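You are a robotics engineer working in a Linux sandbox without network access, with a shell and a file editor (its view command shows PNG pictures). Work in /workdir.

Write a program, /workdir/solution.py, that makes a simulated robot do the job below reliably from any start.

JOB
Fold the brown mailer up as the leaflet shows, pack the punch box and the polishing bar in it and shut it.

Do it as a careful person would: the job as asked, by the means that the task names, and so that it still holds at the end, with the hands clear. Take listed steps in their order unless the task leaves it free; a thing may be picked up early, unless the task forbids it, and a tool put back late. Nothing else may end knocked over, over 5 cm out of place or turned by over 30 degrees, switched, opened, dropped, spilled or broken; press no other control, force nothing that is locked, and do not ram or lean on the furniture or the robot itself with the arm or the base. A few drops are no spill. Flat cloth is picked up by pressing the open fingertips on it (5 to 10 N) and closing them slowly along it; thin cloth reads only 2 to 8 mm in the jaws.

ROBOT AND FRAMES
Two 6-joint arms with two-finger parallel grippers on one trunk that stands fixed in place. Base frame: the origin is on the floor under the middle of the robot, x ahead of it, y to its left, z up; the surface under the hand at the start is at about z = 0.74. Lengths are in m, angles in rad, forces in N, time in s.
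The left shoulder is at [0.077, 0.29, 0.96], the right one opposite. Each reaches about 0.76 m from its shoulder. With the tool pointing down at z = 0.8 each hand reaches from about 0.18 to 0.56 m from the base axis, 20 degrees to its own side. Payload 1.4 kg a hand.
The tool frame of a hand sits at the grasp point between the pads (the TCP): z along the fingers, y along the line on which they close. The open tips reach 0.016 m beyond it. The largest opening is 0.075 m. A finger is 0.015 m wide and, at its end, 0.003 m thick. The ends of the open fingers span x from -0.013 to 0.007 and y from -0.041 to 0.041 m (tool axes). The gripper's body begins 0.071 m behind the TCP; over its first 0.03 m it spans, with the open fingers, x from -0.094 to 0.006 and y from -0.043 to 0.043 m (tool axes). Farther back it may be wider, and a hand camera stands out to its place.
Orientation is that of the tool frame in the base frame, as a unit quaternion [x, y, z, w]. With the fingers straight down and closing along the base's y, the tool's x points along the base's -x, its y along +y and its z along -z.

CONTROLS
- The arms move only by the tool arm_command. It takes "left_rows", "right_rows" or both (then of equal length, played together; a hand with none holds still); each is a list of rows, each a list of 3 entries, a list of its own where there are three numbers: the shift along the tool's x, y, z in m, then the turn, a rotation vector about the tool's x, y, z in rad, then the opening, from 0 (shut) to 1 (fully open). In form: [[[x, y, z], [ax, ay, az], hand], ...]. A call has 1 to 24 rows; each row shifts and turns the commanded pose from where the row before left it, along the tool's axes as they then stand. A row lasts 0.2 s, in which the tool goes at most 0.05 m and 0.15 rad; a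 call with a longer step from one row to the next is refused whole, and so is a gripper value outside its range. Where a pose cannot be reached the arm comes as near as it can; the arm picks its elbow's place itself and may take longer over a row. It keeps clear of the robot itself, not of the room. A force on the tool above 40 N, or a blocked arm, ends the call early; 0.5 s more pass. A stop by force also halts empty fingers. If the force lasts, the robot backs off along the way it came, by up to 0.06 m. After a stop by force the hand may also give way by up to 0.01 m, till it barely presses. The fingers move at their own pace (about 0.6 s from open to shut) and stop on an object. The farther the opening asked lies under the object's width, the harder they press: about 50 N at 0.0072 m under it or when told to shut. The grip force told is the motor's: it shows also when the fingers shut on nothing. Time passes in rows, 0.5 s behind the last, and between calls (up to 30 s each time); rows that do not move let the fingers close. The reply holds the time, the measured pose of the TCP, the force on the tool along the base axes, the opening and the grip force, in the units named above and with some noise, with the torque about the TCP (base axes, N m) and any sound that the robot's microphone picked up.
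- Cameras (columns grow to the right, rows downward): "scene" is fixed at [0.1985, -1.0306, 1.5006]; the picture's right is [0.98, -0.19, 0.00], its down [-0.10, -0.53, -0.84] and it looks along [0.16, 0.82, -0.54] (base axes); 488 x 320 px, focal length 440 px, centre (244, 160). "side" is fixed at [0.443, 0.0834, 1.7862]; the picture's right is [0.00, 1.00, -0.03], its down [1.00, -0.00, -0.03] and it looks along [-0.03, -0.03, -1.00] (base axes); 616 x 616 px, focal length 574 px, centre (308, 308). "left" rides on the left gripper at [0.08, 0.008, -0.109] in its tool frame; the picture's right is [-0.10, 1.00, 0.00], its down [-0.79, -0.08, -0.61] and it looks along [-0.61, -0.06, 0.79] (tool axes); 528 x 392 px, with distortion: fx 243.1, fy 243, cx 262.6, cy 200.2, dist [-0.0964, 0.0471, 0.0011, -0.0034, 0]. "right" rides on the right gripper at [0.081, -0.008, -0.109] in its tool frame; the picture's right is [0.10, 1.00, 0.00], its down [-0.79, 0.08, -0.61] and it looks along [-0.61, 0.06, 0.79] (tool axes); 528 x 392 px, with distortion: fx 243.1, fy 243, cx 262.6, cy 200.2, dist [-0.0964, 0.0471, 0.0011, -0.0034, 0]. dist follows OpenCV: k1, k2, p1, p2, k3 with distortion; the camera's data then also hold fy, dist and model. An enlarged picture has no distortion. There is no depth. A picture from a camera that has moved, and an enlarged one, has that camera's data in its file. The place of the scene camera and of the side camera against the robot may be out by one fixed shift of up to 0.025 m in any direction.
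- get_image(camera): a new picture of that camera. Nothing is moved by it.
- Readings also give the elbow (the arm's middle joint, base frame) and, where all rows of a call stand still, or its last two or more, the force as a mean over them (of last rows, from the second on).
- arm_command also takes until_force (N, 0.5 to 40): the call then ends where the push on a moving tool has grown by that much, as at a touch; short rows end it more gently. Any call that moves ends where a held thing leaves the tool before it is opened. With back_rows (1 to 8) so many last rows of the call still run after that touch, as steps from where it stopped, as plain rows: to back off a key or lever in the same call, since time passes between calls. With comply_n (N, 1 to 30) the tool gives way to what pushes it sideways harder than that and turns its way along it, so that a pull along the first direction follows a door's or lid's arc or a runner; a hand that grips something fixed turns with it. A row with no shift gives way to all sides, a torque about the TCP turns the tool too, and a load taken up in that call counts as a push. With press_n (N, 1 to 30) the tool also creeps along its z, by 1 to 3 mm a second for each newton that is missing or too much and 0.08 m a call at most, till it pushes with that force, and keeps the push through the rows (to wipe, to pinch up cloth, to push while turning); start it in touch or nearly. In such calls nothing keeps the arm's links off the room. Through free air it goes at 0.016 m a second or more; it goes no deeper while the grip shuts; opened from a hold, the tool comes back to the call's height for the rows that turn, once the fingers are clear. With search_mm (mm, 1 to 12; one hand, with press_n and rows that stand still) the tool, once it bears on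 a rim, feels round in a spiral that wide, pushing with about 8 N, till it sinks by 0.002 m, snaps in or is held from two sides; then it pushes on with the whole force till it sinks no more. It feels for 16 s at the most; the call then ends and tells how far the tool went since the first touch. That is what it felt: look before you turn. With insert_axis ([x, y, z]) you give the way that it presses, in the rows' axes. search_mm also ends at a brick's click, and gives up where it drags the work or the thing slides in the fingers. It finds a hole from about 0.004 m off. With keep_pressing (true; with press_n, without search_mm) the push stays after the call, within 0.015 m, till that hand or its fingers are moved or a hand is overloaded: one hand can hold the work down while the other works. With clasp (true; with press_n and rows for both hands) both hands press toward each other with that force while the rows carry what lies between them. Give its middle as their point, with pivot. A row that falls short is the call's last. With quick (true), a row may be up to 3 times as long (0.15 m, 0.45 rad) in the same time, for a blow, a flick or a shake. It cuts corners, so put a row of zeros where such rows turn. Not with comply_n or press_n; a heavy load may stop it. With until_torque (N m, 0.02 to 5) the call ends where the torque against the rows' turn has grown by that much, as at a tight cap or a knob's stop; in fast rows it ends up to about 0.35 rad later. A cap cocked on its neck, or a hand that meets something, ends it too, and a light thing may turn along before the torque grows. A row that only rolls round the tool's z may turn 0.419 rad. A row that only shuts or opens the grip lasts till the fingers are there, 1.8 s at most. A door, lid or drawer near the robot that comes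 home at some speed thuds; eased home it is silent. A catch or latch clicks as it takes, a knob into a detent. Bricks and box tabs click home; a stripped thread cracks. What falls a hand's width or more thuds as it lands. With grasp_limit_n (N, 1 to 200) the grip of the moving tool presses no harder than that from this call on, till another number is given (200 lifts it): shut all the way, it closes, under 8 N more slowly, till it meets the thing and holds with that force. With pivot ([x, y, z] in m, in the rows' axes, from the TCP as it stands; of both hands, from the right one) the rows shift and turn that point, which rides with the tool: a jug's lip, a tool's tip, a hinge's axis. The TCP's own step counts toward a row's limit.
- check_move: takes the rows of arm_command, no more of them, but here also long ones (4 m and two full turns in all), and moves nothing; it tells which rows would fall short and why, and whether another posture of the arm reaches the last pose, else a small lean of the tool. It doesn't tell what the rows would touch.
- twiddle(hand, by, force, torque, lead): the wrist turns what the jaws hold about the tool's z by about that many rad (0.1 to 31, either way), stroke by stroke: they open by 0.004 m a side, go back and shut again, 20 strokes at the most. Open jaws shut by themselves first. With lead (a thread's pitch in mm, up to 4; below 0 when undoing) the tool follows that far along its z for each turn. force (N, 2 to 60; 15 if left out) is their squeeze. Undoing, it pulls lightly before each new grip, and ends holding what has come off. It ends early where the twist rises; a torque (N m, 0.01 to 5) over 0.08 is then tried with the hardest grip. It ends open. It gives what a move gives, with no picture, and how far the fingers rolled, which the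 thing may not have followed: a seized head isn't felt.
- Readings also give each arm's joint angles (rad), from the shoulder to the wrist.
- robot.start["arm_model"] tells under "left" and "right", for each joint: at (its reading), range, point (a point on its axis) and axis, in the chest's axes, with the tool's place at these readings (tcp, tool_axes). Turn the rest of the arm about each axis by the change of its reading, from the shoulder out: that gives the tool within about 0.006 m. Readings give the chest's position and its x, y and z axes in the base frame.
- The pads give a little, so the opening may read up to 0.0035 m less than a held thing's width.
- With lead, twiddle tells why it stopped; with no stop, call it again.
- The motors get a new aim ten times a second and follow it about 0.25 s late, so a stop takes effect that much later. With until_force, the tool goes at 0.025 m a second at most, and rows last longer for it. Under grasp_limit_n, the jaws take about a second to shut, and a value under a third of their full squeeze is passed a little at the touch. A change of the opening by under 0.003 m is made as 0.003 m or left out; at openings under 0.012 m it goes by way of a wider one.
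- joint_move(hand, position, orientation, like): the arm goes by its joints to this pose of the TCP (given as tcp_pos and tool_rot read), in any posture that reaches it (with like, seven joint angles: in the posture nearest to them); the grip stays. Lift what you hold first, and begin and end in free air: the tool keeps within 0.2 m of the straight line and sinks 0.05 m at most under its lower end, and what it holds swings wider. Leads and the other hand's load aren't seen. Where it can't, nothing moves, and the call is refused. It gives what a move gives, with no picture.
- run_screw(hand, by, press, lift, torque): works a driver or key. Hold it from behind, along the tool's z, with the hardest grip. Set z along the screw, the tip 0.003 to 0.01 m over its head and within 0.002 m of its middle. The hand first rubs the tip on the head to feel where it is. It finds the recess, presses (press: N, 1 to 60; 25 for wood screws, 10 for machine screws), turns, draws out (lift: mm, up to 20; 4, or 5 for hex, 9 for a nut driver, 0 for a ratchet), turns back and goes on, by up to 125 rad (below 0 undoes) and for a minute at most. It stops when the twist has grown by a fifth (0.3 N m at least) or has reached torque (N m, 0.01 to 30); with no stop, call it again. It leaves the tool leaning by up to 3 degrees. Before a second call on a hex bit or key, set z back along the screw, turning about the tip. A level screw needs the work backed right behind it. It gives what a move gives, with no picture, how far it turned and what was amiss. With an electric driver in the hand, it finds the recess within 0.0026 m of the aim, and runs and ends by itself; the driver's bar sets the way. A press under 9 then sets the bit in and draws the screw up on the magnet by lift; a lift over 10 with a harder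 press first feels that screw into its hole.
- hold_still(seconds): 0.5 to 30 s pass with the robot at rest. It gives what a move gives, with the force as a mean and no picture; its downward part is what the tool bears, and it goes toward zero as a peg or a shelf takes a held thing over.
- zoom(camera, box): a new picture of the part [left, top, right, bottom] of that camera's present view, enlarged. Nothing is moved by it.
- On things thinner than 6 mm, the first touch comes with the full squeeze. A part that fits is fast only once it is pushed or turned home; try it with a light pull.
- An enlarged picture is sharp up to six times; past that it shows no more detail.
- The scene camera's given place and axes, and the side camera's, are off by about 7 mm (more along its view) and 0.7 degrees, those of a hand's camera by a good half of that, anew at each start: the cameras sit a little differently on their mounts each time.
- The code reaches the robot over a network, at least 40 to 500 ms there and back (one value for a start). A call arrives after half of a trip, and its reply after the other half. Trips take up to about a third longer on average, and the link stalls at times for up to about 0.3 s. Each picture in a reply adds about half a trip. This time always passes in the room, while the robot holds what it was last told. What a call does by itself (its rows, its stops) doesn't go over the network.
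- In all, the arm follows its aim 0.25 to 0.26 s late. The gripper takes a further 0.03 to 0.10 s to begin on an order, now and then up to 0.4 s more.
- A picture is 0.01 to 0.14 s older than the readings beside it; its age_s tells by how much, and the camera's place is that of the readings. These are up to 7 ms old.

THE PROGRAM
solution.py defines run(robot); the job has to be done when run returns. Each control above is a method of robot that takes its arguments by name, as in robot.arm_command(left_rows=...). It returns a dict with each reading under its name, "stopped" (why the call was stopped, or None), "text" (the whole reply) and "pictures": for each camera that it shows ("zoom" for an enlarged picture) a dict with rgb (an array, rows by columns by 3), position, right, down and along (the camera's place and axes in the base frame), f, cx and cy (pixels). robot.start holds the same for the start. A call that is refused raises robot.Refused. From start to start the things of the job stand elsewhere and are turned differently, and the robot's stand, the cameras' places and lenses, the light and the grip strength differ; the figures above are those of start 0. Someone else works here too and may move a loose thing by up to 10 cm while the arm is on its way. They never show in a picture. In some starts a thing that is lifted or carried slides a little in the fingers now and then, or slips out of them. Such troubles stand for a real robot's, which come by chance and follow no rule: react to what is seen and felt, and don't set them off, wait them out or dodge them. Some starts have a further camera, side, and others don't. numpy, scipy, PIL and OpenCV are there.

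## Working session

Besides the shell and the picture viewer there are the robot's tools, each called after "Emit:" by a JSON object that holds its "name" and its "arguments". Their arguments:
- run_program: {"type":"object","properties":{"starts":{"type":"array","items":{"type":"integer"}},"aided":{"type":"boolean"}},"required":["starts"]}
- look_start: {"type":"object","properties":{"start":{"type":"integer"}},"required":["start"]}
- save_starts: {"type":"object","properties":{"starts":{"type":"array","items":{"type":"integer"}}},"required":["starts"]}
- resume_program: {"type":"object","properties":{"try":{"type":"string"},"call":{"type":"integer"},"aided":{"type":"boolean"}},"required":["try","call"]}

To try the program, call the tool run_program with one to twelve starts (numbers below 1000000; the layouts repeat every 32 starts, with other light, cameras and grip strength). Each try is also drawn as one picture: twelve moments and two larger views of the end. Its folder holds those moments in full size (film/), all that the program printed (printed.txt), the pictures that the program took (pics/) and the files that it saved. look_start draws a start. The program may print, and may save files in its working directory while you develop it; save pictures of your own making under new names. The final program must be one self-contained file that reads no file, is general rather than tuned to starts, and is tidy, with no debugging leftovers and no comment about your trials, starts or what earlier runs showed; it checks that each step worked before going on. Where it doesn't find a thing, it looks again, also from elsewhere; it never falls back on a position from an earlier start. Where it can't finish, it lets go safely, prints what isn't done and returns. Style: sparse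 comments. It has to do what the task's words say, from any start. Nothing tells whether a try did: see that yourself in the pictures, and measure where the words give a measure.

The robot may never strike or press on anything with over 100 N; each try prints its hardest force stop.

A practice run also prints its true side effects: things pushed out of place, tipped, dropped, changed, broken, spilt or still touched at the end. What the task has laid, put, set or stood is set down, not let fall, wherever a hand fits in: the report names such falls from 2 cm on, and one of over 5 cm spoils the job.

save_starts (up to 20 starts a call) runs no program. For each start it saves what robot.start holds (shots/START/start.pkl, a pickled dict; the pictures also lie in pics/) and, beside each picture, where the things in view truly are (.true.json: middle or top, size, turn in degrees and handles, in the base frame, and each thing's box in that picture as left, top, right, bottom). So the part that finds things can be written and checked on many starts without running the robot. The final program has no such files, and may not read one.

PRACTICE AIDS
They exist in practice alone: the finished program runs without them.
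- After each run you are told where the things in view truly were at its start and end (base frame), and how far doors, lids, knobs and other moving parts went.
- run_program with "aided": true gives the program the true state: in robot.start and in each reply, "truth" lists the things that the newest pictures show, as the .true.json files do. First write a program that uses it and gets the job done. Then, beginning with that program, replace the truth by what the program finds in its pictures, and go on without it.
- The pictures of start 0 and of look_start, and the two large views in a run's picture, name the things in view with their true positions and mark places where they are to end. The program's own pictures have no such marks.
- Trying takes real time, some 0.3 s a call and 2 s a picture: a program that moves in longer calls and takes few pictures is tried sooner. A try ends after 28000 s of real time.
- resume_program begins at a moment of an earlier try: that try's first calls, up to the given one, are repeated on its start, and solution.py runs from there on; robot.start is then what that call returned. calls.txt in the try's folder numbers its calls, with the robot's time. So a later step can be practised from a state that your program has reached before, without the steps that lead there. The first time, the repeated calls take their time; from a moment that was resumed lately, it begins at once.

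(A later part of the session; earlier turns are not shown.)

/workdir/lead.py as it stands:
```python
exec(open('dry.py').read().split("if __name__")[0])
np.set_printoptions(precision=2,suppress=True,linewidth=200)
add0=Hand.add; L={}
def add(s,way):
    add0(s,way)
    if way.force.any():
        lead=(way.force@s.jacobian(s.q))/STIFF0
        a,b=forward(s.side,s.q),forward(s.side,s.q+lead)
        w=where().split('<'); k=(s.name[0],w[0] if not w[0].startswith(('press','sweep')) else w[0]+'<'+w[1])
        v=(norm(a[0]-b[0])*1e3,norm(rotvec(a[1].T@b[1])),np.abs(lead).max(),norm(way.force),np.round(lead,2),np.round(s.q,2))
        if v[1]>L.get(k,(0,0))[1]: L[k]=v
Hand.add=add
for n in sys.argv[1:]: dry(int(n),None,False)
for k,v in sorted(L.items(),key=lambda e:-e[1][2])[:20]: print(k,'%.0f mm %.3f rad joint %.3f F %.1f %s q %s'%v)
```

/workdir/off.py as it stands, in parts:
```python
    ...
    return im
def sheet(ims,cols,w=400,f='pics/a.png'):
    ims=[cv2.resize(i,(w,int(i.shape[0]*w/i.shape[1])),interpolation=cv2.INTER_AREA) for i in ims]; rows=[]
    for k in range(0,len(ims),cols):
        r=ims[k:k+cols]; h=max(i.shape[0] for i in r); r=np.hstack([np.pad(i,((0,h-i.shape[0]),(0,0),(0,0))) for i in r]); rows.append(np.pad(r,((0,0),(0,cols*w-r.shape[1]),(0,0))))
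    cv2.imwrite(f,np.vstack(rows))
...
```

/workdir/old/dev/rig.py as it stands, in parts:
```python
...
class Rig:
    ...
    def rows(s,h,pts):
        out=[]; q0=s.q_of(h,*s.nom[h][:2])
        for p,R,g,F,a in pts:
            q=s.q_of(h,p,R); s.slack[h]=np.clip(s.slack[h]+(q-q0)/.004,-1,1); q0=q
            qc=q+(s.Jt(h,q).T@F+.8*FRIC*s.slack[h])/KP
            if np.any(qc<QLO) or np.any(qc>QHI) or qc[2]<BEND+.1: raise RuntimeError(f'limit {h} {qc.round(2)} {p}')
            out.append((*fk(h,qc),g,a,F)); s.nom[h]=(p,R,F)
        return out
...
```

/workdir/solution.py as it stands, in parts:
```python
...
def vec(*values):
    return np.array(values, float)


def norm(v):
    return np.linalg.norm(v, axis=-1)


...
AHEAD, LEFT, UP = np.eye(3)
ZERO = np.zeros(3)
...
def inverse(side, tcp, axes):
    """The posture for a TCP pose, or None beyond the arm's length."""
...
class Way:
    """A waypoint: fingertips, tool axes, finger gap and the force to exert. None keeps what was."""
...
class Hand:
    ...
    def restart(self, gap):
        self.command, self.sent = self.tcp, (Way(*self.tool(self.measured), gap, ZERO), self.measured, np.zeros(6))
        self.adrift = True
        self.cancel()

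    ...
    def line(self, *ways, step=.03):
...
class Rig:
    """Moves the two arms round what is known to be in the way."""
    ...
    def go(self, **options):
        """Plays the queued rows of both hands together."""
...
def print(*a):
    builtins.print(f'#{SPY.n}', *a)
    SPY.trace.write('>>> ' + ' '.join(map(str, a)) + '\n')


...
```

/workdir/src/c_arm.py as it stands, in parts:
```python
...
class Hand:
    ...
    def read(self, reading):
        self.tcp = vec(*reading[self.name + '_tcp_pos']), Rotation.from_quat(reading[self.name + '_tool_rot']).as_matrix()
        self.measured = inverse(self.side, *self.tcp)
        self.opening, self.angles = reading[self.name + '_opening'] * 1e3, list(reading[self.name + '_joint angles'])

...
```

```bash
cd /workdir && python3 - <<'E'
exec(open('off.py').read())
ims=[]
for n in (210,211,212,213,219,220,221,230,231,232,233,238,239,241,249,250,251,252,258,259):
    f,=glob.glob(f'runs/075_start2004/pics/{n}_*.png'); im=cv2.imread(f); im=cv2.resize(im,(400,300)); cv2.putText(im,str(n),(5,25),0,.8,(0,255,255),2); ims.append(im)
sheet(ims,4,400,'pics/a.png')
E
cat src/f_scout.py | sed -n '1,198p'
```

```text
# ---------------------------------------------------------------- looking

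SEEN = .5
BENCH = PLAN[::3, ::3].reshape(-1, 3)
BENCH = BENCH[(np.abs(BENCH[:, 1]) < .33) & (BENCH[:, 0] < .63)]


class Scout(Rig):
    """Takes pictures and keeps up with where the mailer and the items are."""

    def __init__(self, robot):
        super().__init__(robot)
        self.lenses = {name: View(picture) for name, picture in robot.start['pictures'].items()}
        self.fixed = [name for name in self.lenses if name not in ('left', 'right')]
        self.greys, self.views, self.firm = {}, [], []

    def lens(self, camera, postures):
        """A camera as it stands with the arms in these postures."""
        lens = self.lenses[camera]
        for hand, q in zip(self.hands, postures):
            if hand.name == camera:
                lens.eye, lens.axes = hand.camera(q)
        lens.blind(np.vstack([hand.balls(q, hand.opening if q is hand.measured else OPEN) for hand, q in zip(self.hands, postures)]))
        return lens

    def picture(self, camera, points=None):
        """A view from a camera, enlarged round the given points."""
        lens = self.lens(camera, [hand.measured for hand in self.hands])
        pixels = vec(ZERO[:2], lens.size) if points is None else lens.project(points).clip(0, lens.size)
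        part = max(((np.ptp(pixels, axis=0) + lens.size * .08) / lens.size).max(), 1 / 6)
        if part > .84:
            view = View(self.robot.get_image(camera=camera)['pictures'][camera])
        else:
            corner = ((pixels.min(0) + pixels.max(0) - lens.size * part) / 2).clip(0, lens.size * (1 - part))
            box = np.r_[corner, corner + lens.size * part].astype(int).tolist()
            view = View(self.robot.zoom(camera=camera, box=box)['pictures']['zoom'])
        view.camera, view.eye, view.axes, view.balls = camera, lens.eye, lens.axes, lens.balls
        view.doubt = (.001, .001) if camera in self.fixed else (.0015, .005)
        bare = BENCH[BENCH[:, 0] > (self.edge or .4) + .02]
        if self.mailer:
            bare = bare[(box_distance(bare, self.mailer.boxes()) > .025) & ~self.mailer.hides(view.eye, bare)]
        if (grey := view.table_colour(bare)) is not None:
            self.greys[camera] = grey
        view.balance(self.greys.get(camera, np.full(3, 128, 'f4')))
        return view

    def viewpoints(self, hand, target, count, distances):
        """Random free postures from which the hand's camera looks down at the target, past its fingers."""
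        place, found = CAMERA_MOUNT[hand.side][0], []
        for _ in range(count * 60):
            axes = hand.aim(*self.random.uniform((-10, 0, -60), (115, 55, 110)))
            sight = axes @ vec(-sin(20), 0, cos(20))
            q = hand.posture(target - sight * self.random.uniform(*distances) - axes @ (place - TCP_TO_TIP), axes)
            if sight[2] < -sin(33) and joint_room(q) > .1 and self.clearance(hand, hand.balls(q, OPEN)).min() > .025:
                found.append(q)
                if len(found) == count:
                    break
        return found

    def lens_with(self, camera, hand, q):
        return self.lens(camera, [q if each is hand else each.measured for each in self.hands])

    def scan(self, hand, points, wanted):
        """A view of as many of the wanted points of the table as may be; those shown are then wanted less."""
        targets = self.random.choice(points, 8, p=wanted / wanted.sum())
        options = [q for target in targets for q in self.viewpoints(hand, target, 3, (.3, .42))]
        self.visit(hand, max(options, key=lambda q: self.lens_with(hand.name, hand, q).shows(points) @ wanted, default=hand.q))
        view = self.picture(hand.name)
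        wanted[view.shows(points)] *= .2
        return view

    def survey(self):
        """Finds the flat blank, calibrates arms and cameras on it, then finds the table's edge and the items."""
        self.mailer = None
        self.retire(*self.hands)
        wide = [self.picture(camera) for camera in self.lenses]
        wanted = np.ones(len(BENCH))
        for hand in self.hands * 3:
            pose, score = find_blank(wide)
            if score > .6:
                break
            wide.append(self.scan(hand, BENCH, wanted))
            self.retire(hand)
        self.mailer = flat_blank(pose)
        shots, stills = self.tour()
        good = [shot for shot in shots if register(shot[2], pose)]
        for _ in range(2):
            if min(sum(owner is hand for owner, _, _ in good) for hand in self.hands) < 4:
                raise Trouble('the blank is not where it seemed to be')
            errors, found, misfits = solve_errors(self.hands, good, pose)
            for hand, q, view in shots:
                view.eye, view.axes = hand.camera(q, errors[self.hands.index(hand)])
            pose, good = found, [shot for shot in shots if register(shot[2], found)]
        if np.percentile(misfits, 80) > 3:
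            raise Trouble('the views of the blank disagree')
        for hand, each in zip(self.hands, errors):
            hand.calibrate(each)
        self.mailer = flat_blank(pose)
        self.fixed = [view.camera for view in stills if register(view, pose)]
        for view in stills + wide:
            source = next((still for still in stills if still.camera == view.camera), None)
            if source:
                self.lenses[view.camera].eye, self.lenses[view.camera].axes = view.eye, view.axes = source.eye, source.axes
        views = [view for view in wide if view.camera in self.fixed] + [view for _, _, view in good]
        self.measure_table(views)
        for name in ITEM_HALF:
            self.locate(name, views)
        self.measure_table(views)

    def measure_table(self, views):
        items = [item_box(name, pose) for name, pose in self.items.items()]
        boxes = self.mailer.boxes() + [(axes, middle, half + .015) for axes, middle, half in items]
        self.edge = -find_table_edge(views, boxes, -AHEAD, (-.46, -.15), (-.3, .3))
        self.widths = {hand: find_table_edge(views, boxes, LEFT * hand.side, (.26, .58), (self.edge + .02, .7))
                       for hand in self.hands}

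    def tour(self):
        """Views of the blank by each hand from varied postures, and the least hidden one by each fixed camera."""
        stops, shots, stills = {}, [], {}
        for hand in self.hands:
            postures, chosen = self.viewpoints(hand, self.mailer.at(0, 50, 0), 60, (.2, .33)), []
            while postures and len(chosen) < 9:
                chosen.append(max(postures, key=lambda q: norm(np.array(chosen + [hand.q]) - q).min()))
            stops[hand] = chosen
        for hand, count in ((self.left, 5), (self.right, 9), (self.left, 4)):
            for _ in range(min(count, len(stops[hand])) + 1):
                for camera in self.fixed:
                    shown = len(shown_edges(self.lens(camera, [each.measured for each in self.hands]), self.mailer)[0])
                    if shown > stills.get(camera, (0,))[0] * 1.2:
                        stills[camera] = shown, self.picture(camera, self.mailer.corners())
                if count and stops[hand]:
                    self.visit(hand, stops[hand].pop(np.argmin(np.abs(np.array(stops[hand]) - hand.q).max(1))))
                    view = self.picture(hand.name)
                    view.tips = find_fingertips(hand, view)
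                    shots.append((hand, hand.measured, view))
                    count -= 1
            self.retire(hand)
        return shots, [view for _, view in stills.values()]

    def locate(self, name, views=(), near=None):
        """Finds an item on the table: in the given views, else in new ones, first near where it last was."""
        low, high = vec(self.edge, -self.widths[self.right]), vec(self.leaflet(), self.widths[self.left])
        points = PLAN[::4, ::4].reshape(-1, 3)
        points = points[((points[:, :2] > low) & (points[:, :2] < high)).all(1)]
        wanted = np.ones(len(points)) if near is None else 1 / (norm(points[:, :2] - near[:2]) + .06) ** 3
        for view in views:
            wanted[view.shows(points)] *= .5
        for attempt in range(8):
            finds = [find_item(view, name, (low + high) / 2, (high - low) / 2 + (0, .03)) for view in views]
            pose, score = max(finds, key=lambda find: find[1], default=(None, 0))
            if score > .5 - .03 * attempt:
                self.items[name] = pose
                return pose
            idle = [hand for hand in self.hands if hand is not self.holder]
            hand = max(idle, key=lambda hand: wanted @ (points[:, 1] * hand.side > 0))
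            views = [self.scan(hand, points, wanted)] + [self.picture(camera) for camera in self.fixed[:attempt]]
        raise Trouble(f'the {name} is nowhere to be seen')

    def vantage(self, hand, worked):
        """A posture from which the hand sees much of the mailer, the worked panels most, and hides little."""
        weights = np.array([1 if name in worked else .2 for name in NAMES])

        def worth(q):
            lenses = [self.lens_with(camera, hand, q) for camera in [hand.name] + self.fixed]
            seen = [np.bincount(shown_edges(lens, self.mailer)[0], minlength=len(NAMES)) for lens in lenses]
            if 'floor' in worked:
                seen[0][0] = len(shown_inside(lenses[0], self.mailer))
            return (np.sqrt(seen[0]) + np.sqrt(sum(seen))) @ weights - np.abs(q - hand.q) @ JOINT_LEVER * 5

        target = self.mailer.corners().mean(0)
        return max(self.viewpoints(hand, target, 24, (.27, .4)), key=worth, default=hand.q)

    def glance(self, worked=(), wide=False):
        """Updates the mailer from where the cameras are; worked panels may stand anywhere. Tells how well it fits."""
        cameras = [hand.name for hand in self.hands if hand is not self.holder] + self.fixed
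        self.views = [self.picture(camera, None if wide else self.mailer.corners()) for camera in cameras]
        found, share = track(self.views, self.mailer, [name for name in worked if name not in self.firm], self.firm)
        if share > SEEN:
            self.mailer = found
        return share

    def look(self, worked=(), moving=True):
        """Glances from good places till the mailer fits well and holds no surprise."""
        lost = False
        for attempt in range(6):
            for hand in [hand for hand in self.hands if hand is not self.holder]:
                if lost and attempt % 2:
                    self.retire(hand)
                elif moving or attempt:
                    self.visit(hand, self.vantage(hand, worked))
            before = self.mailer.corners()
            share = self.glance(['back', 'lid', 'front', 'tuck', *worked] if lost and attempt > 1 else worked, lost)
            lost = share <= SEEN
            if share > max(SEEN, .65 - .04 * attempt) and norm(self.mailer.corners() - before).max() < .06:
                return
        raise Trouble('the mailer cannot be made out')
```

View /workdir/pics/a.png

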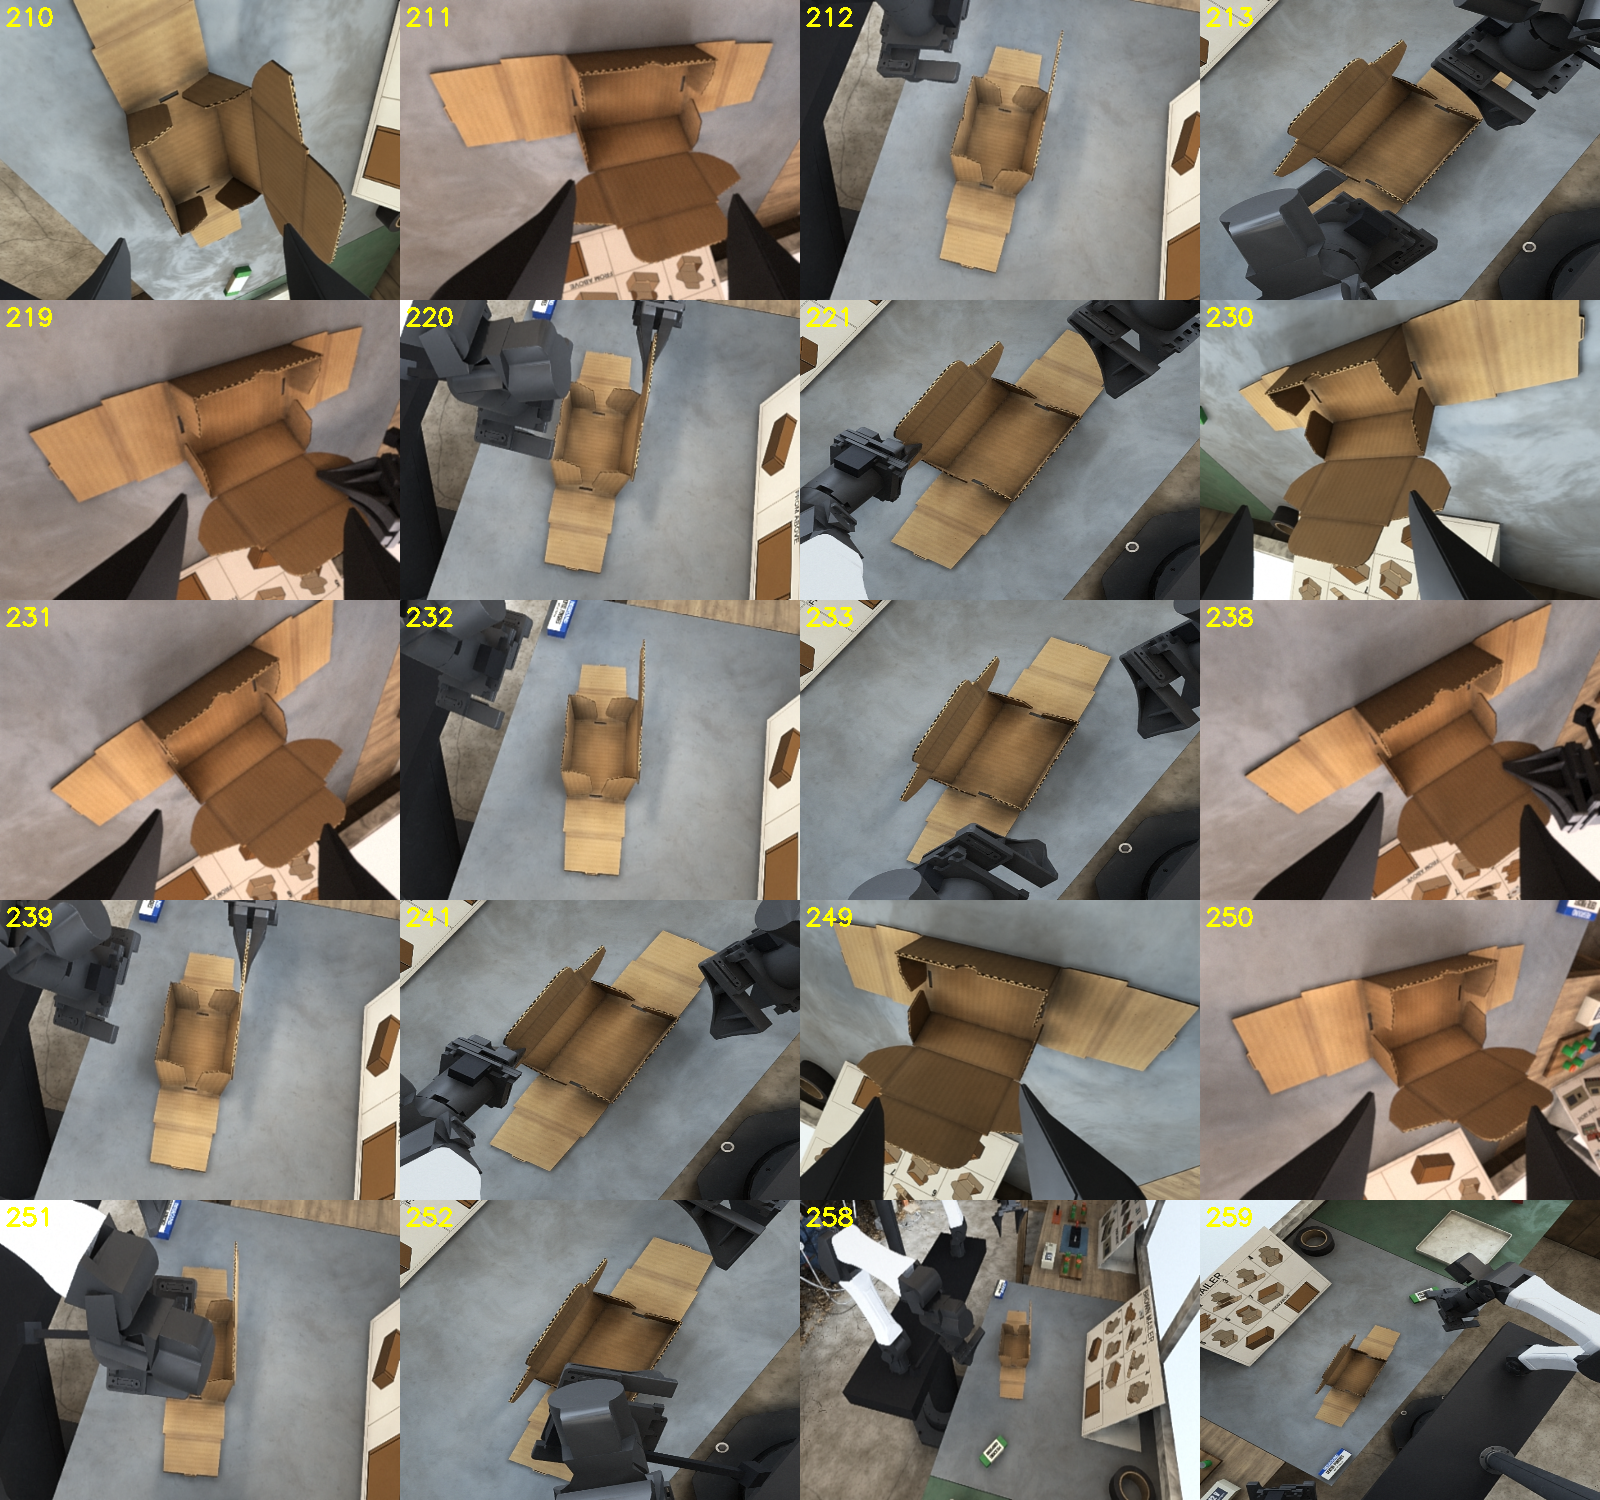

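```bash
cd /workdir && python3 lead.py 7 2>&1 | tail -22; for r in runs/07[346]_*; do grep -E "^#[0-9]+ [0-9]+s fold_last_wing" $r/trace.txt | head -1 | sed -E 's/<attempt[^|]*//; s/pun\([^)]*\)//; s/pol\([^)]*\)//' | cut -c1-170; done
```

```text
7 0.25 ok 233 calls 664 s 96 pics cpu 10
    park pol -5->[  0.3   -0.31 -90.  ] 41
('l', 'upright:130') 116 mm 0.418 rad joint 0.247 F 14.1 [0.01 0.08 0.06 0.25 0.07 0.03] q [ 0.33  0.43  2.21 -0.34  0.8  -1.05]
('l', 'sweep:88<fold_tuck:722') 100 mm 0.372 rad joint 0.204 F 14.2 [0.02 0.08 0.07 0.2  0.08 0.02] q [ 0.28  0.53  1.89  0.16  0.67 -0.89]
('r', 'upright:130') 103 mm 0.374 rad joint 0.199 F 14.3 [0.01 0.08 0.07 0.2  0.1  0.02] q [ 0.28  0.53  1.91  0.08  0.69 -1.  ]
('l', 'sweep:88<fold_wing:684') 100 mm 0.366 rad joint 0.195 F 14.6 [0.02 0.08 0.07 0.19 0.1  0.02] q [ 0.28  0.53  1.89  0.16  0.67 -0.89]
('l', 'fold_wing:686') 97 mm 0.352 rad joint 0.183 F 14.4 [0.01 0.08 0.06 0.18 0.1  0.01] q [ 0.28  0.53  1.89  0.16  0.67 -0.89]
('l', 'fold_tuck:725') 96 mm 0.350 rad joint 0.181 F 14.4 [0.01 0.08 0.06 0.18 0.11 0.01] q [ 0.28  0.53  1.89  0.16  0.67 -0.89]
('l', 'upright:138') 97 mm 0.350 rad joint 0.179 F 14.4 [0.01 0.08 0.06 0.18 0.11 0.01] q [ 0.27  0.55  1.84  0.19  0.66 -0.9 ]
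('l', 'fold_tuck:721') 93 mm 0.339 rad joint 0.175 F 14.0 [0.01 0.08 0.06 0.17 0.11 0.01] q [ 0.28  0.53  1.89  0.16  0.67 -0.89]
('r', 'upright:138') 95 mm 0.343 rad joint 0.165 F 14.4 [0.01 0.08 0.06 0.17 0.12 0.01] q [ 0.26  0.61  1.73  0.31  0.63 -0.99]
('r', 'crease_lid:256') 44 mm 0.172 rad joint 0.158 F 9.0 [ 0.04 -0.   -0.01 -0.05 -0.16  0.04] q [0.16 0.65 1.88 0.59 1.5  0.16]
('r', 'crease_lid:253') 42 mm 0.166 rad joint 0.153 F 9.3 [ 0.04  0.   -0.01 -0.06 -0.15  0.04] q [0.15 0.66 1.89 0.58 1.5  0.16]
('l', 'let_go:157') 77 mm 0.280 rad joint 0.145 F 11.5 [0.01 0.06 0.05 0.15 0.09 0.01] q [ 0.28  0.53  1.89  0.16  0.67 -0.89]
('r', 'carry:117') 75 mm 0.271 rad joint 0.137 F 11.0 [0.01 0.06 0.05 0.14 0.09 0.01] q [ 0.28  0.56  1.84  0.21  0.65 -0.98]
('l', 'carry:117') 76 mm 0.271 rad joint 0.135 F 11.0 [0.01 0.06 0.05 0.14 0.09 0.01] q [ 0.27  0.59  1.77  0.25  0.65 -1.  ]
('r', 'press:64<lower_lid:749') 46 mm 0.154 rad joint 0.133 F 10.0 [ 0.    0.05  0.03  0.02  0.13 -0.03] q [0.22 0.67 1.85 0.26 0.75 0.28]
('l', 'press:64<fold_back:304') 73 mm 0.209 rad joint 0.124 F 11.0 [ 0.    0.07  0.04  0.08  0.12 -0.03] q [0.27 1.06 1.41 0.05 0.77 0.25]
('r', 'lock:508') 101 mm 0.296 rad joint 0.122 F 25.7 [-0.02  0.12  0.07  0.11 -0.03  0.  ] q [0.62 0.48 1.94 0.18 1.87 0.47]
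('r', 'sweep:88<fold_wing:684') 51 mm 0.177 rad joint 0.119 F 4.7 [ 0.01  0.03  0.02  0.12 -0.02  0.02] q [ 0.59  0.44  2.54 -1.2   1.24 -1.42]
('l', 'lock:508') 98 mm 0.291 rad joint 0.118 F 25.7 [-0.02  0.12  0.07  0.11 -0.03  0.  ] q [0.63 0.45 1.99 0.17 1.88 0.48]
('r', 'fold_wing:686') 49 mm 0.170 rad joint 0.116 F 4.6 [ 0.    0.03  0.02  0.12 -0.    0.02] q [ 0.59  0.44  2.54 -1.2   1.24 -1.42]
#361 818s fold_last_wing:724| 432,0,-82.7 |l -58,41,97 e-2,0,-6 F-0,2,11 o2 |r 17,23,153 e-2,1,-2 F1,-1,8 o2
#326 726s fold_last_wing:724| 422,1,-82.9 |l -56,41,97 e-2,-2,-5 F0,4,11 o2 |r 20,24,155 e2,-0,-3 F-1,-1,-0 o2
#383 799s fold_last_wing:724| 429,-0,-84.1 |l -58,40,100 e-1,-1,-3 F-0,3,12 o2 |r 15,21,154 e-1,-2,-2 F1,-3,9 o2
#419 830s fold_last_wing:724| 423,-0,-83.5 |l -59,43,96 e-3,0,-6 F-1,1,12 o2 |r 17,23,153 e-0,-0,-3 F-1,3,1 o2
#354 724s fold_last_wing:724| 433,1,-82.2 |l -57,42,97 e-2,2,-6 F0,4,12 o2 |r 18,23,153 e-1,-1,-2 F2,-3,5 o2
#372 738s fold_last_wing:724| 430,1,-83.2 |l -57,42,98 e-2,0,-5 F-0,1,12 o2 |r 17,23,155 e-1,-1,-2 F0,-1,1 o2
#330 761s fold_last_wing:724| 430,2,-83.2 |l -57,41,96 e-3,-1,-7 F1,2,12 o2 |r 16,22,157 e-1,-2,-1 F2,-1,1 o2
#356 725s fold_last_wing:724| 427,0,-82.7 |l -58,40,97 e-3,-2,-5 F-1,1,12 o2 |r 19,23,154 e1,-1,-2 F0,-1,6 o2
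#390 746s fold_last_wing:724| 429,-1,-83.6 |l -62,42,99 e-4,-1,-3 F0,4,12 o2 |r 20,23,153 e2,-0,-3 F2,0,6 o2
#329 784s fold_last_wing:724| 431,3,-82.7 |l -55,41,98 e-2,-0,-4 F0,1,12 o2 |r 18,22,155 e1,-1,-2 F1,1,8 o2
#359 760s fold_last_wing:724| 433,0,-83.1 |l -57,43,99 e-1,0,-3 F-0,4,14 o2 |r 16,24,153 e-2,-0,-3 F1,0,8 o2
#429 958s fold_last_wing:724| 464,-0,-83.4 tuck=74 |l -58,42,100 e-1,0,-2 F-1,2,12 o2 |r 19,21,154 e1,-2,-2 F3,-2,8 o2
#363 794s fold_last_wing:736| 434,2,-83.2 |l -59,43,99 e-4,1,-3 F-1,2,13 o2 |r 21,23,155 e1,-1,-1 F1,-1,7 o2
#335 705s fold_last_wing:736| 425,-3,-84.4 |l -60,42,99 e-1,-1,-4 F0,2,13 o2 |r 17,24,154 e-0,1,-3 F-1,0,5 o2
#355 820s fold_last_wing:736| 422,1,-83.3 |l -56,42,96 e-1,-1,-6 F0,4,11 o2 |r 21,22,155 e2,-1,-1 F1,-0,6 o2
#364 743s fold_last_wing:736| 424,1,-83.0 |l -56,41,95 e-2,-0,-7 F-0,3,12 o2 |r 19,19,154 e1,-2,-3 F3,-2,7 o2
#334 677s fold_last_wing:736| 432,3,-83.4 |l -56,40,97 e-2,0,-5 F-1,3,12 o2 |r 20,19,154 e2,-2,-2 F3,0,6 o2
#361 785s fold_last_wing:736| 429,2,-83.8 |l -58,42,96 e-4,-0,-6 F-1,3,12 o2 |r 16,23,153 e-2,0,-3 F2,1,3 o2
#373 713s fold_last_wing:736| 428,-2,-83.3 |l -59,41,100 e-1,-1,-2 F-0,2,12 o2 |r 17,20,154 e0,-2,-2 F3,-4,2 o2
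#351 746s fold_last_wing:736| 430,2,-83.2 tuck=73 |l -57,42,99 e-3,-0,-4 F1,4,12 o2 |r 19,22,154 e-0,0,-2 F1,-0,7 o2
#358 716s fold_last_wing:736| 429,-0,-83.1  |l -59,41,98 e-3,-1,-5 F-1,2,12 o2 |r 17,24,154 e-0,1,-2 F-0,-2,2 o2
#357 853s fold_last_wing:736| 425,0,-83.7 |l -59,41,96 e-3,-1,-6 F-0,4,12 o2 |r 19,21,155 e0,-1,-1 F-0,2,1 o2
```

```bash
cd /workdir && python3 mk.py final && cat >> solution.py <<'E'


def run(robot):
    np.set_printoptions(precision=1, suppress=True)
    job = Rig(robot)
    h = job.right
    h.restart(0)
    last = {}
    real = robot.arm_command

    class R:
        Refused = robot.Refused
        def arm_command(s, **a):
            r = real(**a); last.update(r); return r
    job.robot = R()
    t = robot.start['time']

    def trial(label, forces):
        nonlocal t
        before = h.tcp[0].copy()
        for f in forces:
            h.line(Way(force=-f * UP))
        lead = h.rows[-1][0] - h.command[0]
        try:
            job.go(); why = 'ok'
        except Trouble as e:
            why = str(e)[:48]
        print(label, why, f'{last["time"] - t:.1f}s lead', lead * 1e3, 'moved', (h.tcp[0] - before) * 1e3, 'F', last['right_contact_force'])
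        if why == 'ok':
            h.line(Way(force=-2 * UP), Way(force=ZERO), Way())
            try:
                job.go()
            except Trouble as e:
                print('  release', e)
        t = last['time']

    for k in range(2):
        trial('2 rows', (2, 4.6))
        trial('2+3', (2, 4.6, 4.6, 4.6, 4.6))
        trial('2+1', (2, 4.6, 4.6))
        trial('4', (1, 2, 3.3, 4.6))
        trial('8', np.linspace(.5, 4.6, 8))
        trial('small', (1, 2.3))
        trial('big', (3, 6, 8))
        trial('over', (2, 5, 4.6))
E
```

```text
(no output)
```

Emit:
{"name": "resume_program", "arguments": {"try": "075_start2004", "call": 418}}

```text
start 2004: the program ran to its end; ended at 949 s after 29 calls; force stops 2, the hardest at 40 N; side effects: mailer lid is still touched; mailer flap is still touched; mailer left dust is still touched; picture: runs/078_start2004/film.png
truly, at the start (base frame, m): brown mailer middle [0.467, -0.207, 0.741], turned 10.0 degrees; punch box middle [0.412, 0.25, 0.748], turned 5.0 degrees; brown mailer inside top [0.466, -0.203, 0.743], turned 10.0 degrees; polishing bar middle [0.427, -0.44, 0.748], turned -121.0 degrees; brown mailer left lid wing middle [0.354, -0.072, 0.741], turned to 0.0 degrees (shut 90.0, open 0.0); brown mailer tuck flap middle [0.429, 0.014, 0.741], turned to -0.0 degrees (shut 90.0, open 0.0); brown mailer lid middle [0.441, -0.057, 0.741], turned to -0.0 degrees (shut 90.0, open 0.0); brown mailer left back ear middle [0.36, -0.149, 0.741], turned to 0.0 degrees (shut 90.0, open 0.0); white tray middle [0.45, -0.71, 0.752], turned -90.0 degrees; brown mailer back wall middle [0.454, -0.131, 0.741], turned to -0.0 degrees (shut 90.0, open 0.0); brown mailer right lid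 wing middle [0.528, -0.042, 0.741], turned to 0.0 degrees (shut 90.0, open 0.0); brown mailer left wall top middle [0.328, -0.231, 0.741], turned to -0.0 degrees (shut 90.0, open 0.0); brown mailer left inner wall middle [0.297, -0.236, 0.741], turned to -0.0 degrees (shut 90.0, open 0.0); brown mailer left outer wall middle [0.361, -0.225, 0.741], turned to -0.0 degrees (shut 90.0, open 0.0); brown mailer right back ear middle [0.548, -0.117, 0.741], turned to 0.0 degrees (shut 90.0, open 0.0); brown mailer left front ear middle [0.386, -0.297, 0.741], turned to -0.0 degrees (shut 90.0, open 0.0)
truly, at the end (base frame, m): brown mailer middle [0.425, -0.005, 0.741], turned -85.0 degrees; punch box middle [0.429, -0.003, 0.751], turned -82.0 degrees; brown mailer inside top [0.429, -0.005, 0.743], turned -85.0 degrees; polishing bar middle [0.43, 0.003, 0.768], turned -88.0 degrees; brown mailer left lid wing middle [0.462, 0.087, 0.846], turned to 0.9 degrees (shut 90.0, open 0.0); brown mailer tuck flap middle [0.444, -0.003, 0.898], turned to 76.0 degrees (shut 90.0, open 0.0); brown mailer right lid wing middle [0.455, -0.068, 0.846], turned to 93.0 degrees (shut 90.0, open 0.0); brown mailer lid middle [0.471, -0.001, 0.846], turned to 1.4 degrees (shut 90.0, open 0.0); brown mailer left wall top middle [0.418, 0.07, 0.8], turned to 94.0 degrees (shut 90.0, open 0.0); brown mailer left back ear middle [0.445, 0.072, 0.769], turned to 89.4 degrees (shut 90.0, open 0.0); brown mailer left inner wall middle [0.418, 0.066, 0.771], turned to 85.3 degrees (shut 90.0, open 0.0); brown mailer left outer wall middle [0.417, 0.073, 0.771], turned to 89.5 degrees (shut 90.0, open 0.0); brown mailer back wall middle [0.472, -0.001, 0.771], turned to 90.0 degrees (shut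 90.0, open 0.0); brown mailer right wall top middle [0.432, -0.08, 0.8], turned to 93.8 degrees (shut 90.0, open 0.0); brown mailer left front ear middle [0.391, 0.067, 0.769], turned to 89.4 degrees (shut 90.0, open 0.0); brown mailer right inner wall middle [0.431, -0.076, 0.771], turned to 85.4 degrees (shut 90.0, open 0.0)
truly, parts that move: brown mailer left lid wing turns from 90 (shut) to 0 (open) degrees: 0 at the start, -0.5 to 3.6 on the way, 0.9 at the end; brown mailer tuck flap turns from 90 (shut) to 0 (open) degrees: -0 at the start, -13.2 to 132.8 on the way, 76 at the end; brown mailer lid turns from 90 (shut) to 0 (open) degrees: -0 at the start, -4.2 to 43.5 on the way, 1.4 at the end; brown mailer left back ear turns from 90 (shut) to 0 (open) degrees: 0 at the start, 0 to 148.2 on the way, 89.4 at the end; brown mailer back wall turns from 90 (shut) to 0 (open) degrees: -0 at the start, -0.3 to 132.8 on the way, 90 at the end; brown mailer right lid wing turns from 90 (shut) to 0 (open) degrees: 0 at the start, -2.3 to 162.1 on the way, 93 at the end; brown mailer left wall top turns from 90 (shut) to 0 (open) degrees: -0 at the start, -0 to 99.4 on the way, 94 at the end; brown mailer left inner wall turns from 90 (shut) to 0 (open) degrees: -0 at the start, -0.1 to 110.1 on the way, 85.3 at the end
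2 rows ok 1.1s lead [-14.9  -9.8 -45.4] moved [-1.8 -0.1 -4.9] F [1.6, 0.3, 4.9]
2+3 ok 1.8s lead [-14.9  -9.8 -45.3] moved [-1.1  1.  -1.7] F [-0.2, -1.6, 6.2]
2+1 ok 1.4s lead [-14.9  -9.8 -45.3] moved [ 0.  -0.5 -1.6] F [0.9, -1.3, 4.5]
4 ok 1.6s lead [-14.9  -9.8 -45.3] moved [-0.2 -0.7 -1.7] F [1.0, 1.0, 2.0]
8 ok 2.4s lead [-14.9  -9.8 -45.3] moved [-0.7 -0.4 -1.5] F [1.0, -0.9, 5.5]
small ok 1.2s lead [ -6.8  -4.5 -23. ] moved [ 0.4 -1.  -0.8] F [0.3, 0.8, 0.7]
big stopped in row 3 (right hand): the arm was block 2.1s lead [-29.4 -19.3 -77. ] moved [ 0.9 -0.3  1.2] F [0.9, 0.2, -1.3]
over ok 1.3s lead [-15.   -9.9 -45.3] moved [-1.1 -0.2 -2.4] F [1.9, -1.2, -1.4]
2 rows ok 1.2s lead [-14.9  -9.9 -45.2] moved [-0.1 -0.9 -1.9] F [0.6, 0.6, 9.3]
2+3 ok 1.8s lead [-14.9  -9.9 -45.2] moved [-0.9 -0.2 -1.6] F [0.3, -1.8, 5.4]
2+1 ok 1.4s lead [-14.9  -9.9 -45.2] moved [-0.4 -0.6 -2. ] F [0.5, -2.7, 5.6]
4 ok 1.6s lead [-14.9  -9.9 -45.2] moved [ 0.9 -2.2 -1.7] F [-1.8, -1.3, 9.0]
8 ok 2.4s lead [-14.9  -9.9 -45.2] moved [ 0.6 -1.9 -1.6] F [1.6, 1.6, 6.5]
small ok 1.2s lead [ -6.8  -4.5 -22.9] moved [-0.1 -0.4 -0.8] F [-2.9, -1.9, 6.4]
big stopped in row 3 (right hand): the arm was block 1.9s lead [-29.4 -19.4 -76.8] moved [ 0.9 -0.7  0.8] F [0.5, -1.2, -1.1]
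over stopped in row 3 (right hand): the arm was block 1.9s lead [-15.2 -10.1 -45.2] moved [-1.   0.8 -0.7] F [-0.1, -0.1, -1.2]
```

```bash
cd /workdir && python3 mk.py final && cat >> solution.py <<'E'


def run(robot):
    np.set_printoptions(precision=0, suppress=True)
    job = Rig(robot)
    h = job.right
    h.restart(0)
    last = {}
    real = robot.arm_command

    class R:
        Refused = robot.Refused
        def arm_command(s, **a):
            r = real(**a); last.update(r); return r
    job.robot = R()
    t = robot.start['time']

    def trial(*calls):
        nonlocal t
        out = []
        for forces in calls:
            for f in forces:
                h.line(Way(force=-f * UP))
            try:
                job.go(); why = f'ok {norm(h.command[0] - h.tcp[0]) * 1e3:.0f}mm {np.abs(inverse(-1, *h.command) - h.measured).max():.3f} F{norm(vec(*last["right_contact_force"])):.0f}'
            except Trouble as e:
                why = 'BLOCK' + str(e)[14:17]
            out.append(f'{tuple(round(float(f), 1) for f in forces)} {why} {last["time"] - t:.1f}s')
            t = last['time']
            if 'BLOCK' in why:
                break
        else:
            h.line(Way(force=h.way.force / 2), Way(force=ZERO), Way())
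            try:
                job.go()
            except Trouble as e:
                out.append('release blocked')
        t = last['time']
        print(' ; '.join(out))

    for k in range(2):
        trial((3, 6, 8, 8, 8))
        trial(np.linspace(.7, 8, 12))
        trial((2, 4), (6,), (8,), (8, 8), (7, 6))
        trial((3, 6, 8, 6, 3, 0))
        trial((2, 4, 4), (5, 6), (7, 8), (8, 8, 8))
        trial((2, 4, 5.5))
        trial((2, 4, 5.5, 5.5, 5.5))
        trial((2, 3.5), (4.5, 5.5))
E
```

```text
(no output)
```

Emit:
{"name": "resume_program", "arguments": {"try": "075_start2004", "call": 418}}

```text
start 2004: the program ran to its end; ended at 958 s after 33 calls; force stops 0; side effects: mailer lid is still touched; mailer flap is still touched; mailer left dust is still touched; picture: runs/079_start2004/film.png
truly, at the start (base frame, m): brown mailer middle [0.467, -0.207, 0.741], turned 10.0 degrees; punch box middle [0.412, 0.25, 0.748], turned 5.0 degrees; brown mailer inside top [0.466, -0.203, 0.743], turned 10.0 degrees; polishing bar middle [0.427, -0.44, 0.748], turned -121.0 degrees; brown mailer left lid wing middle [0.354, -0.072, 0.741], turned to 0.0 degrees (shut 90.0, open 0.0); brown mailer tuck flap middle [0.429, 0.014, 0.741], turned to -0.0 degrees (shut 90.0, open 0.0); brown mailer lid middle [0.441, -0.057, 0.741], turned to -0.0 degrees (shut 90.0, open 0.0); brown mailer left back ear middle [0.36, -0.149, 0.741], turned to 0.0 degrees (shut 90.0, open 0.0); white tray middle [0.45, -0.71, 0.752], turned -90.0 degrees; brown mailer back wall middle [0.454, -0.131, 0.741], turned to -0.0 degrees (shut 90.0, open 0.0); brown mailer right lid wing middle [0.528, -0.042, 0.741], turned to 0.0 degrees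 (shut 90.0, open 0.0); brown mailer left wall top middle [0.328, -0.231, 0.741], turned to -0.0 degrees (shut 90.0, open 0.0); brown mailer left inner wall middle [0.297, -0.236, 0.741], turned to -0.0 degrees (shut 90.0, open 0.0); brown mailer left outer wall middle [0.361, -0.225, 0.741], turned to -0.0 degrees (shut 90.0, open 0.0); brown mailer right back ear middle [0.548, -0.117, 0.741], turned to 0.0 degrees (shut 90.0, open 0.0); brown mailer left front ear middle [0.386, -0.297, 0.741], turned to -0.0 degrees (shut 90.0, open 0.0)
truly, at the end (base frame, m): brown mailer middle [0.425, -0.006, 0.741], turned -84.0 degrees; punch box middle [0.429, -0.004, 0.751], turned -82.0 degrees; brown mailer inside top [0.429, -0.006, 0.743], turned -84.0 degrees; polishing bar middle [0.43, 0.002, 0.768], turned -88.0 degrees; brown mailer left lid wing middle [0.462, 0.086, 0.846], turned to 0.3 degrees (shut 90.0, open 0.0); brown mailer tuck flap middle [0.444, -0.004, 0.897], turned to 76.5 degrees (shut 90.0, open 0.0); brown mailer right lid wing middle [0.456, -0.07, 0.845], turned to 93.0 degrees (shut 90.0, open 0.0); brown mailer lid middle [0.471, -0.002, 0.846], turned to 1.7 degrees (shut 90.0, open 0.0); brown mailer left wall top middle [0.417, 0.068, 0.8], turned to 94.0 degrees (shut 90.0, open 0.0); brown mailer left inner wall middle [0.418, 0.065, 0.771], turned to 85.3 degrees (shut 90.0, open 0.0); brown mailer left outer wall middle [0.417, 0.072, 0.771], turned to 89.5 degrees (shut 90.0, open 0.0); brown mailer back wall middle [0.472, -0.002, 0.771], turned to 89.9 degrees (shut 90.0, open 0.0); brown mailer right wall top middle [0.432, -0.081, 0.8], turned to 93.8 degrees (shut 90.0, open 0.0); brown mailer left front ear middle [0.391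, 0.066, 0.769], turned to 89.4 degrees (shut 90.0, open 0.0); brown mailer right inner wall middle [0.432, -0.077, 0.771], turned to 85.5 degrees (shut 90.0, open 0.0); brown mailer right outer wall middle [0.432, -0.085, 0.771], turned to 89.5 degrees (shut 90.0, open 0.0)
truly, parts that move: brown mailer left lid wing turns from 90 (shut) to 0 (open) degrees: 0 at the start, 0 to 0.9 on the way, 0.3 at the end; brown mailer tuck flap turns from 90 (shut) to 0 (open) degrees: -0 at the start, -0 to 76.6 on the way, 76.5 at the end; brown mailer lid turns from 90 (shut) to 0 (open) degrees: -0 at the start, -0 to 1.7 on the way, 1.7 at the end; brown mailer left back ear turns from 90 (shut) to 0 (open) degrees: 0 at the start, 0 to 0 on the way, 0 at the end; brown mailer back wall turns from 90 (shut) to 0 (open) degrees: -0 at the start, -0 to 90.7 on the way, 89.9 at the end; brown mailer right lid wing turns from 90 (shut) to 0 (open) degrees: 0 at the start, 0 to 93.1 on the way, 93 at the end; brown mailer left wall top turns from 90 (shut) to 0 (open) degrees: -0 at the start, -0 to 94.1 on the way, 94 at the end; brown mailer left inner wall turns from 90 (shut) to 0 (open) degrees: -0 at the start, -0 to 85.3 on the way, 85.3 at the end
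(3.0, 6.0, 8.0, 8.0, 8.0) BLOCK 5  2.2s
(0.7, 1.4, 2.0, 2.7, 3.4, 4.0, 4.7, 5.3, 6.0, 6.7, 7.3, 8.0) BLOCK 12 3.7s
(2.0, 4.0) ok 39mm 0.092 F9 1.2s ; (6.0,) ok 60mm 0.142 F7 1.0s ; (8.0,) BLOCK 1  1.5s
(3.0, 6.0, 8.0, 6.0, 3.0, 0.0) ok 1mm 0.010 F5 2.0s
(2.0, 4.0, 4.0) ok 40mm 0.086 F6 1.3s ; (5.0, 6.0) ok 61mm 0.140 F8 1.3s ; (7.0, 8.0) BLOCK 2  1.7s
(2.0, 4.0, 5.5) ok 55mm 0.122 F5 1.4s
(2.0, 4.0, 5.5, 5.5, 5.5) ok 55mm 0.121 F7 1.8s
(2.0, 3.5) ok 35mm 0.072 F6 1.1s ; (4.5, 5.5) ok 55mm 0.116 F6 1.2s
(3.0, 6.0, 8.0, 8.0, 8.0) BLOCK 5  2.3s
(0.7, 1.4, 2.0, 2.7, 3.4, 4.0, 4.7, 5.3, 6.0, 6.7, 7.3, 8.0) BLOCK 12 3.8s
(2.0, 4.0) ok 40mm 0.082 F6 1.1s ; (6.0,) ok 61mm 0.136 F8 1.0s ; (8.0,) BLOCK 1  1.5s
(3.0, 6.0, 8.0, 6.0, 3.0, 0.0) ok 1mm 0.002 F3 2.0s
(2.0, 4.0, 4.0) ok 40mm 0.094 F6 1.4s ; (5.0, 6.0) BLOCK 2  1.9s
(2.0, 4.0, 5.5) ok 56mm 0.129 F5 1.4s
(2.0, 4.0, 5.5, 5.5, 5.5) ok 56mm 0.122 F7 1.8s
(2.0, 3.5) ok 35mm 0.103 F7 1.2s ; (4.5, 5.5) ok 55mm 0.143 F7 1.3s
```

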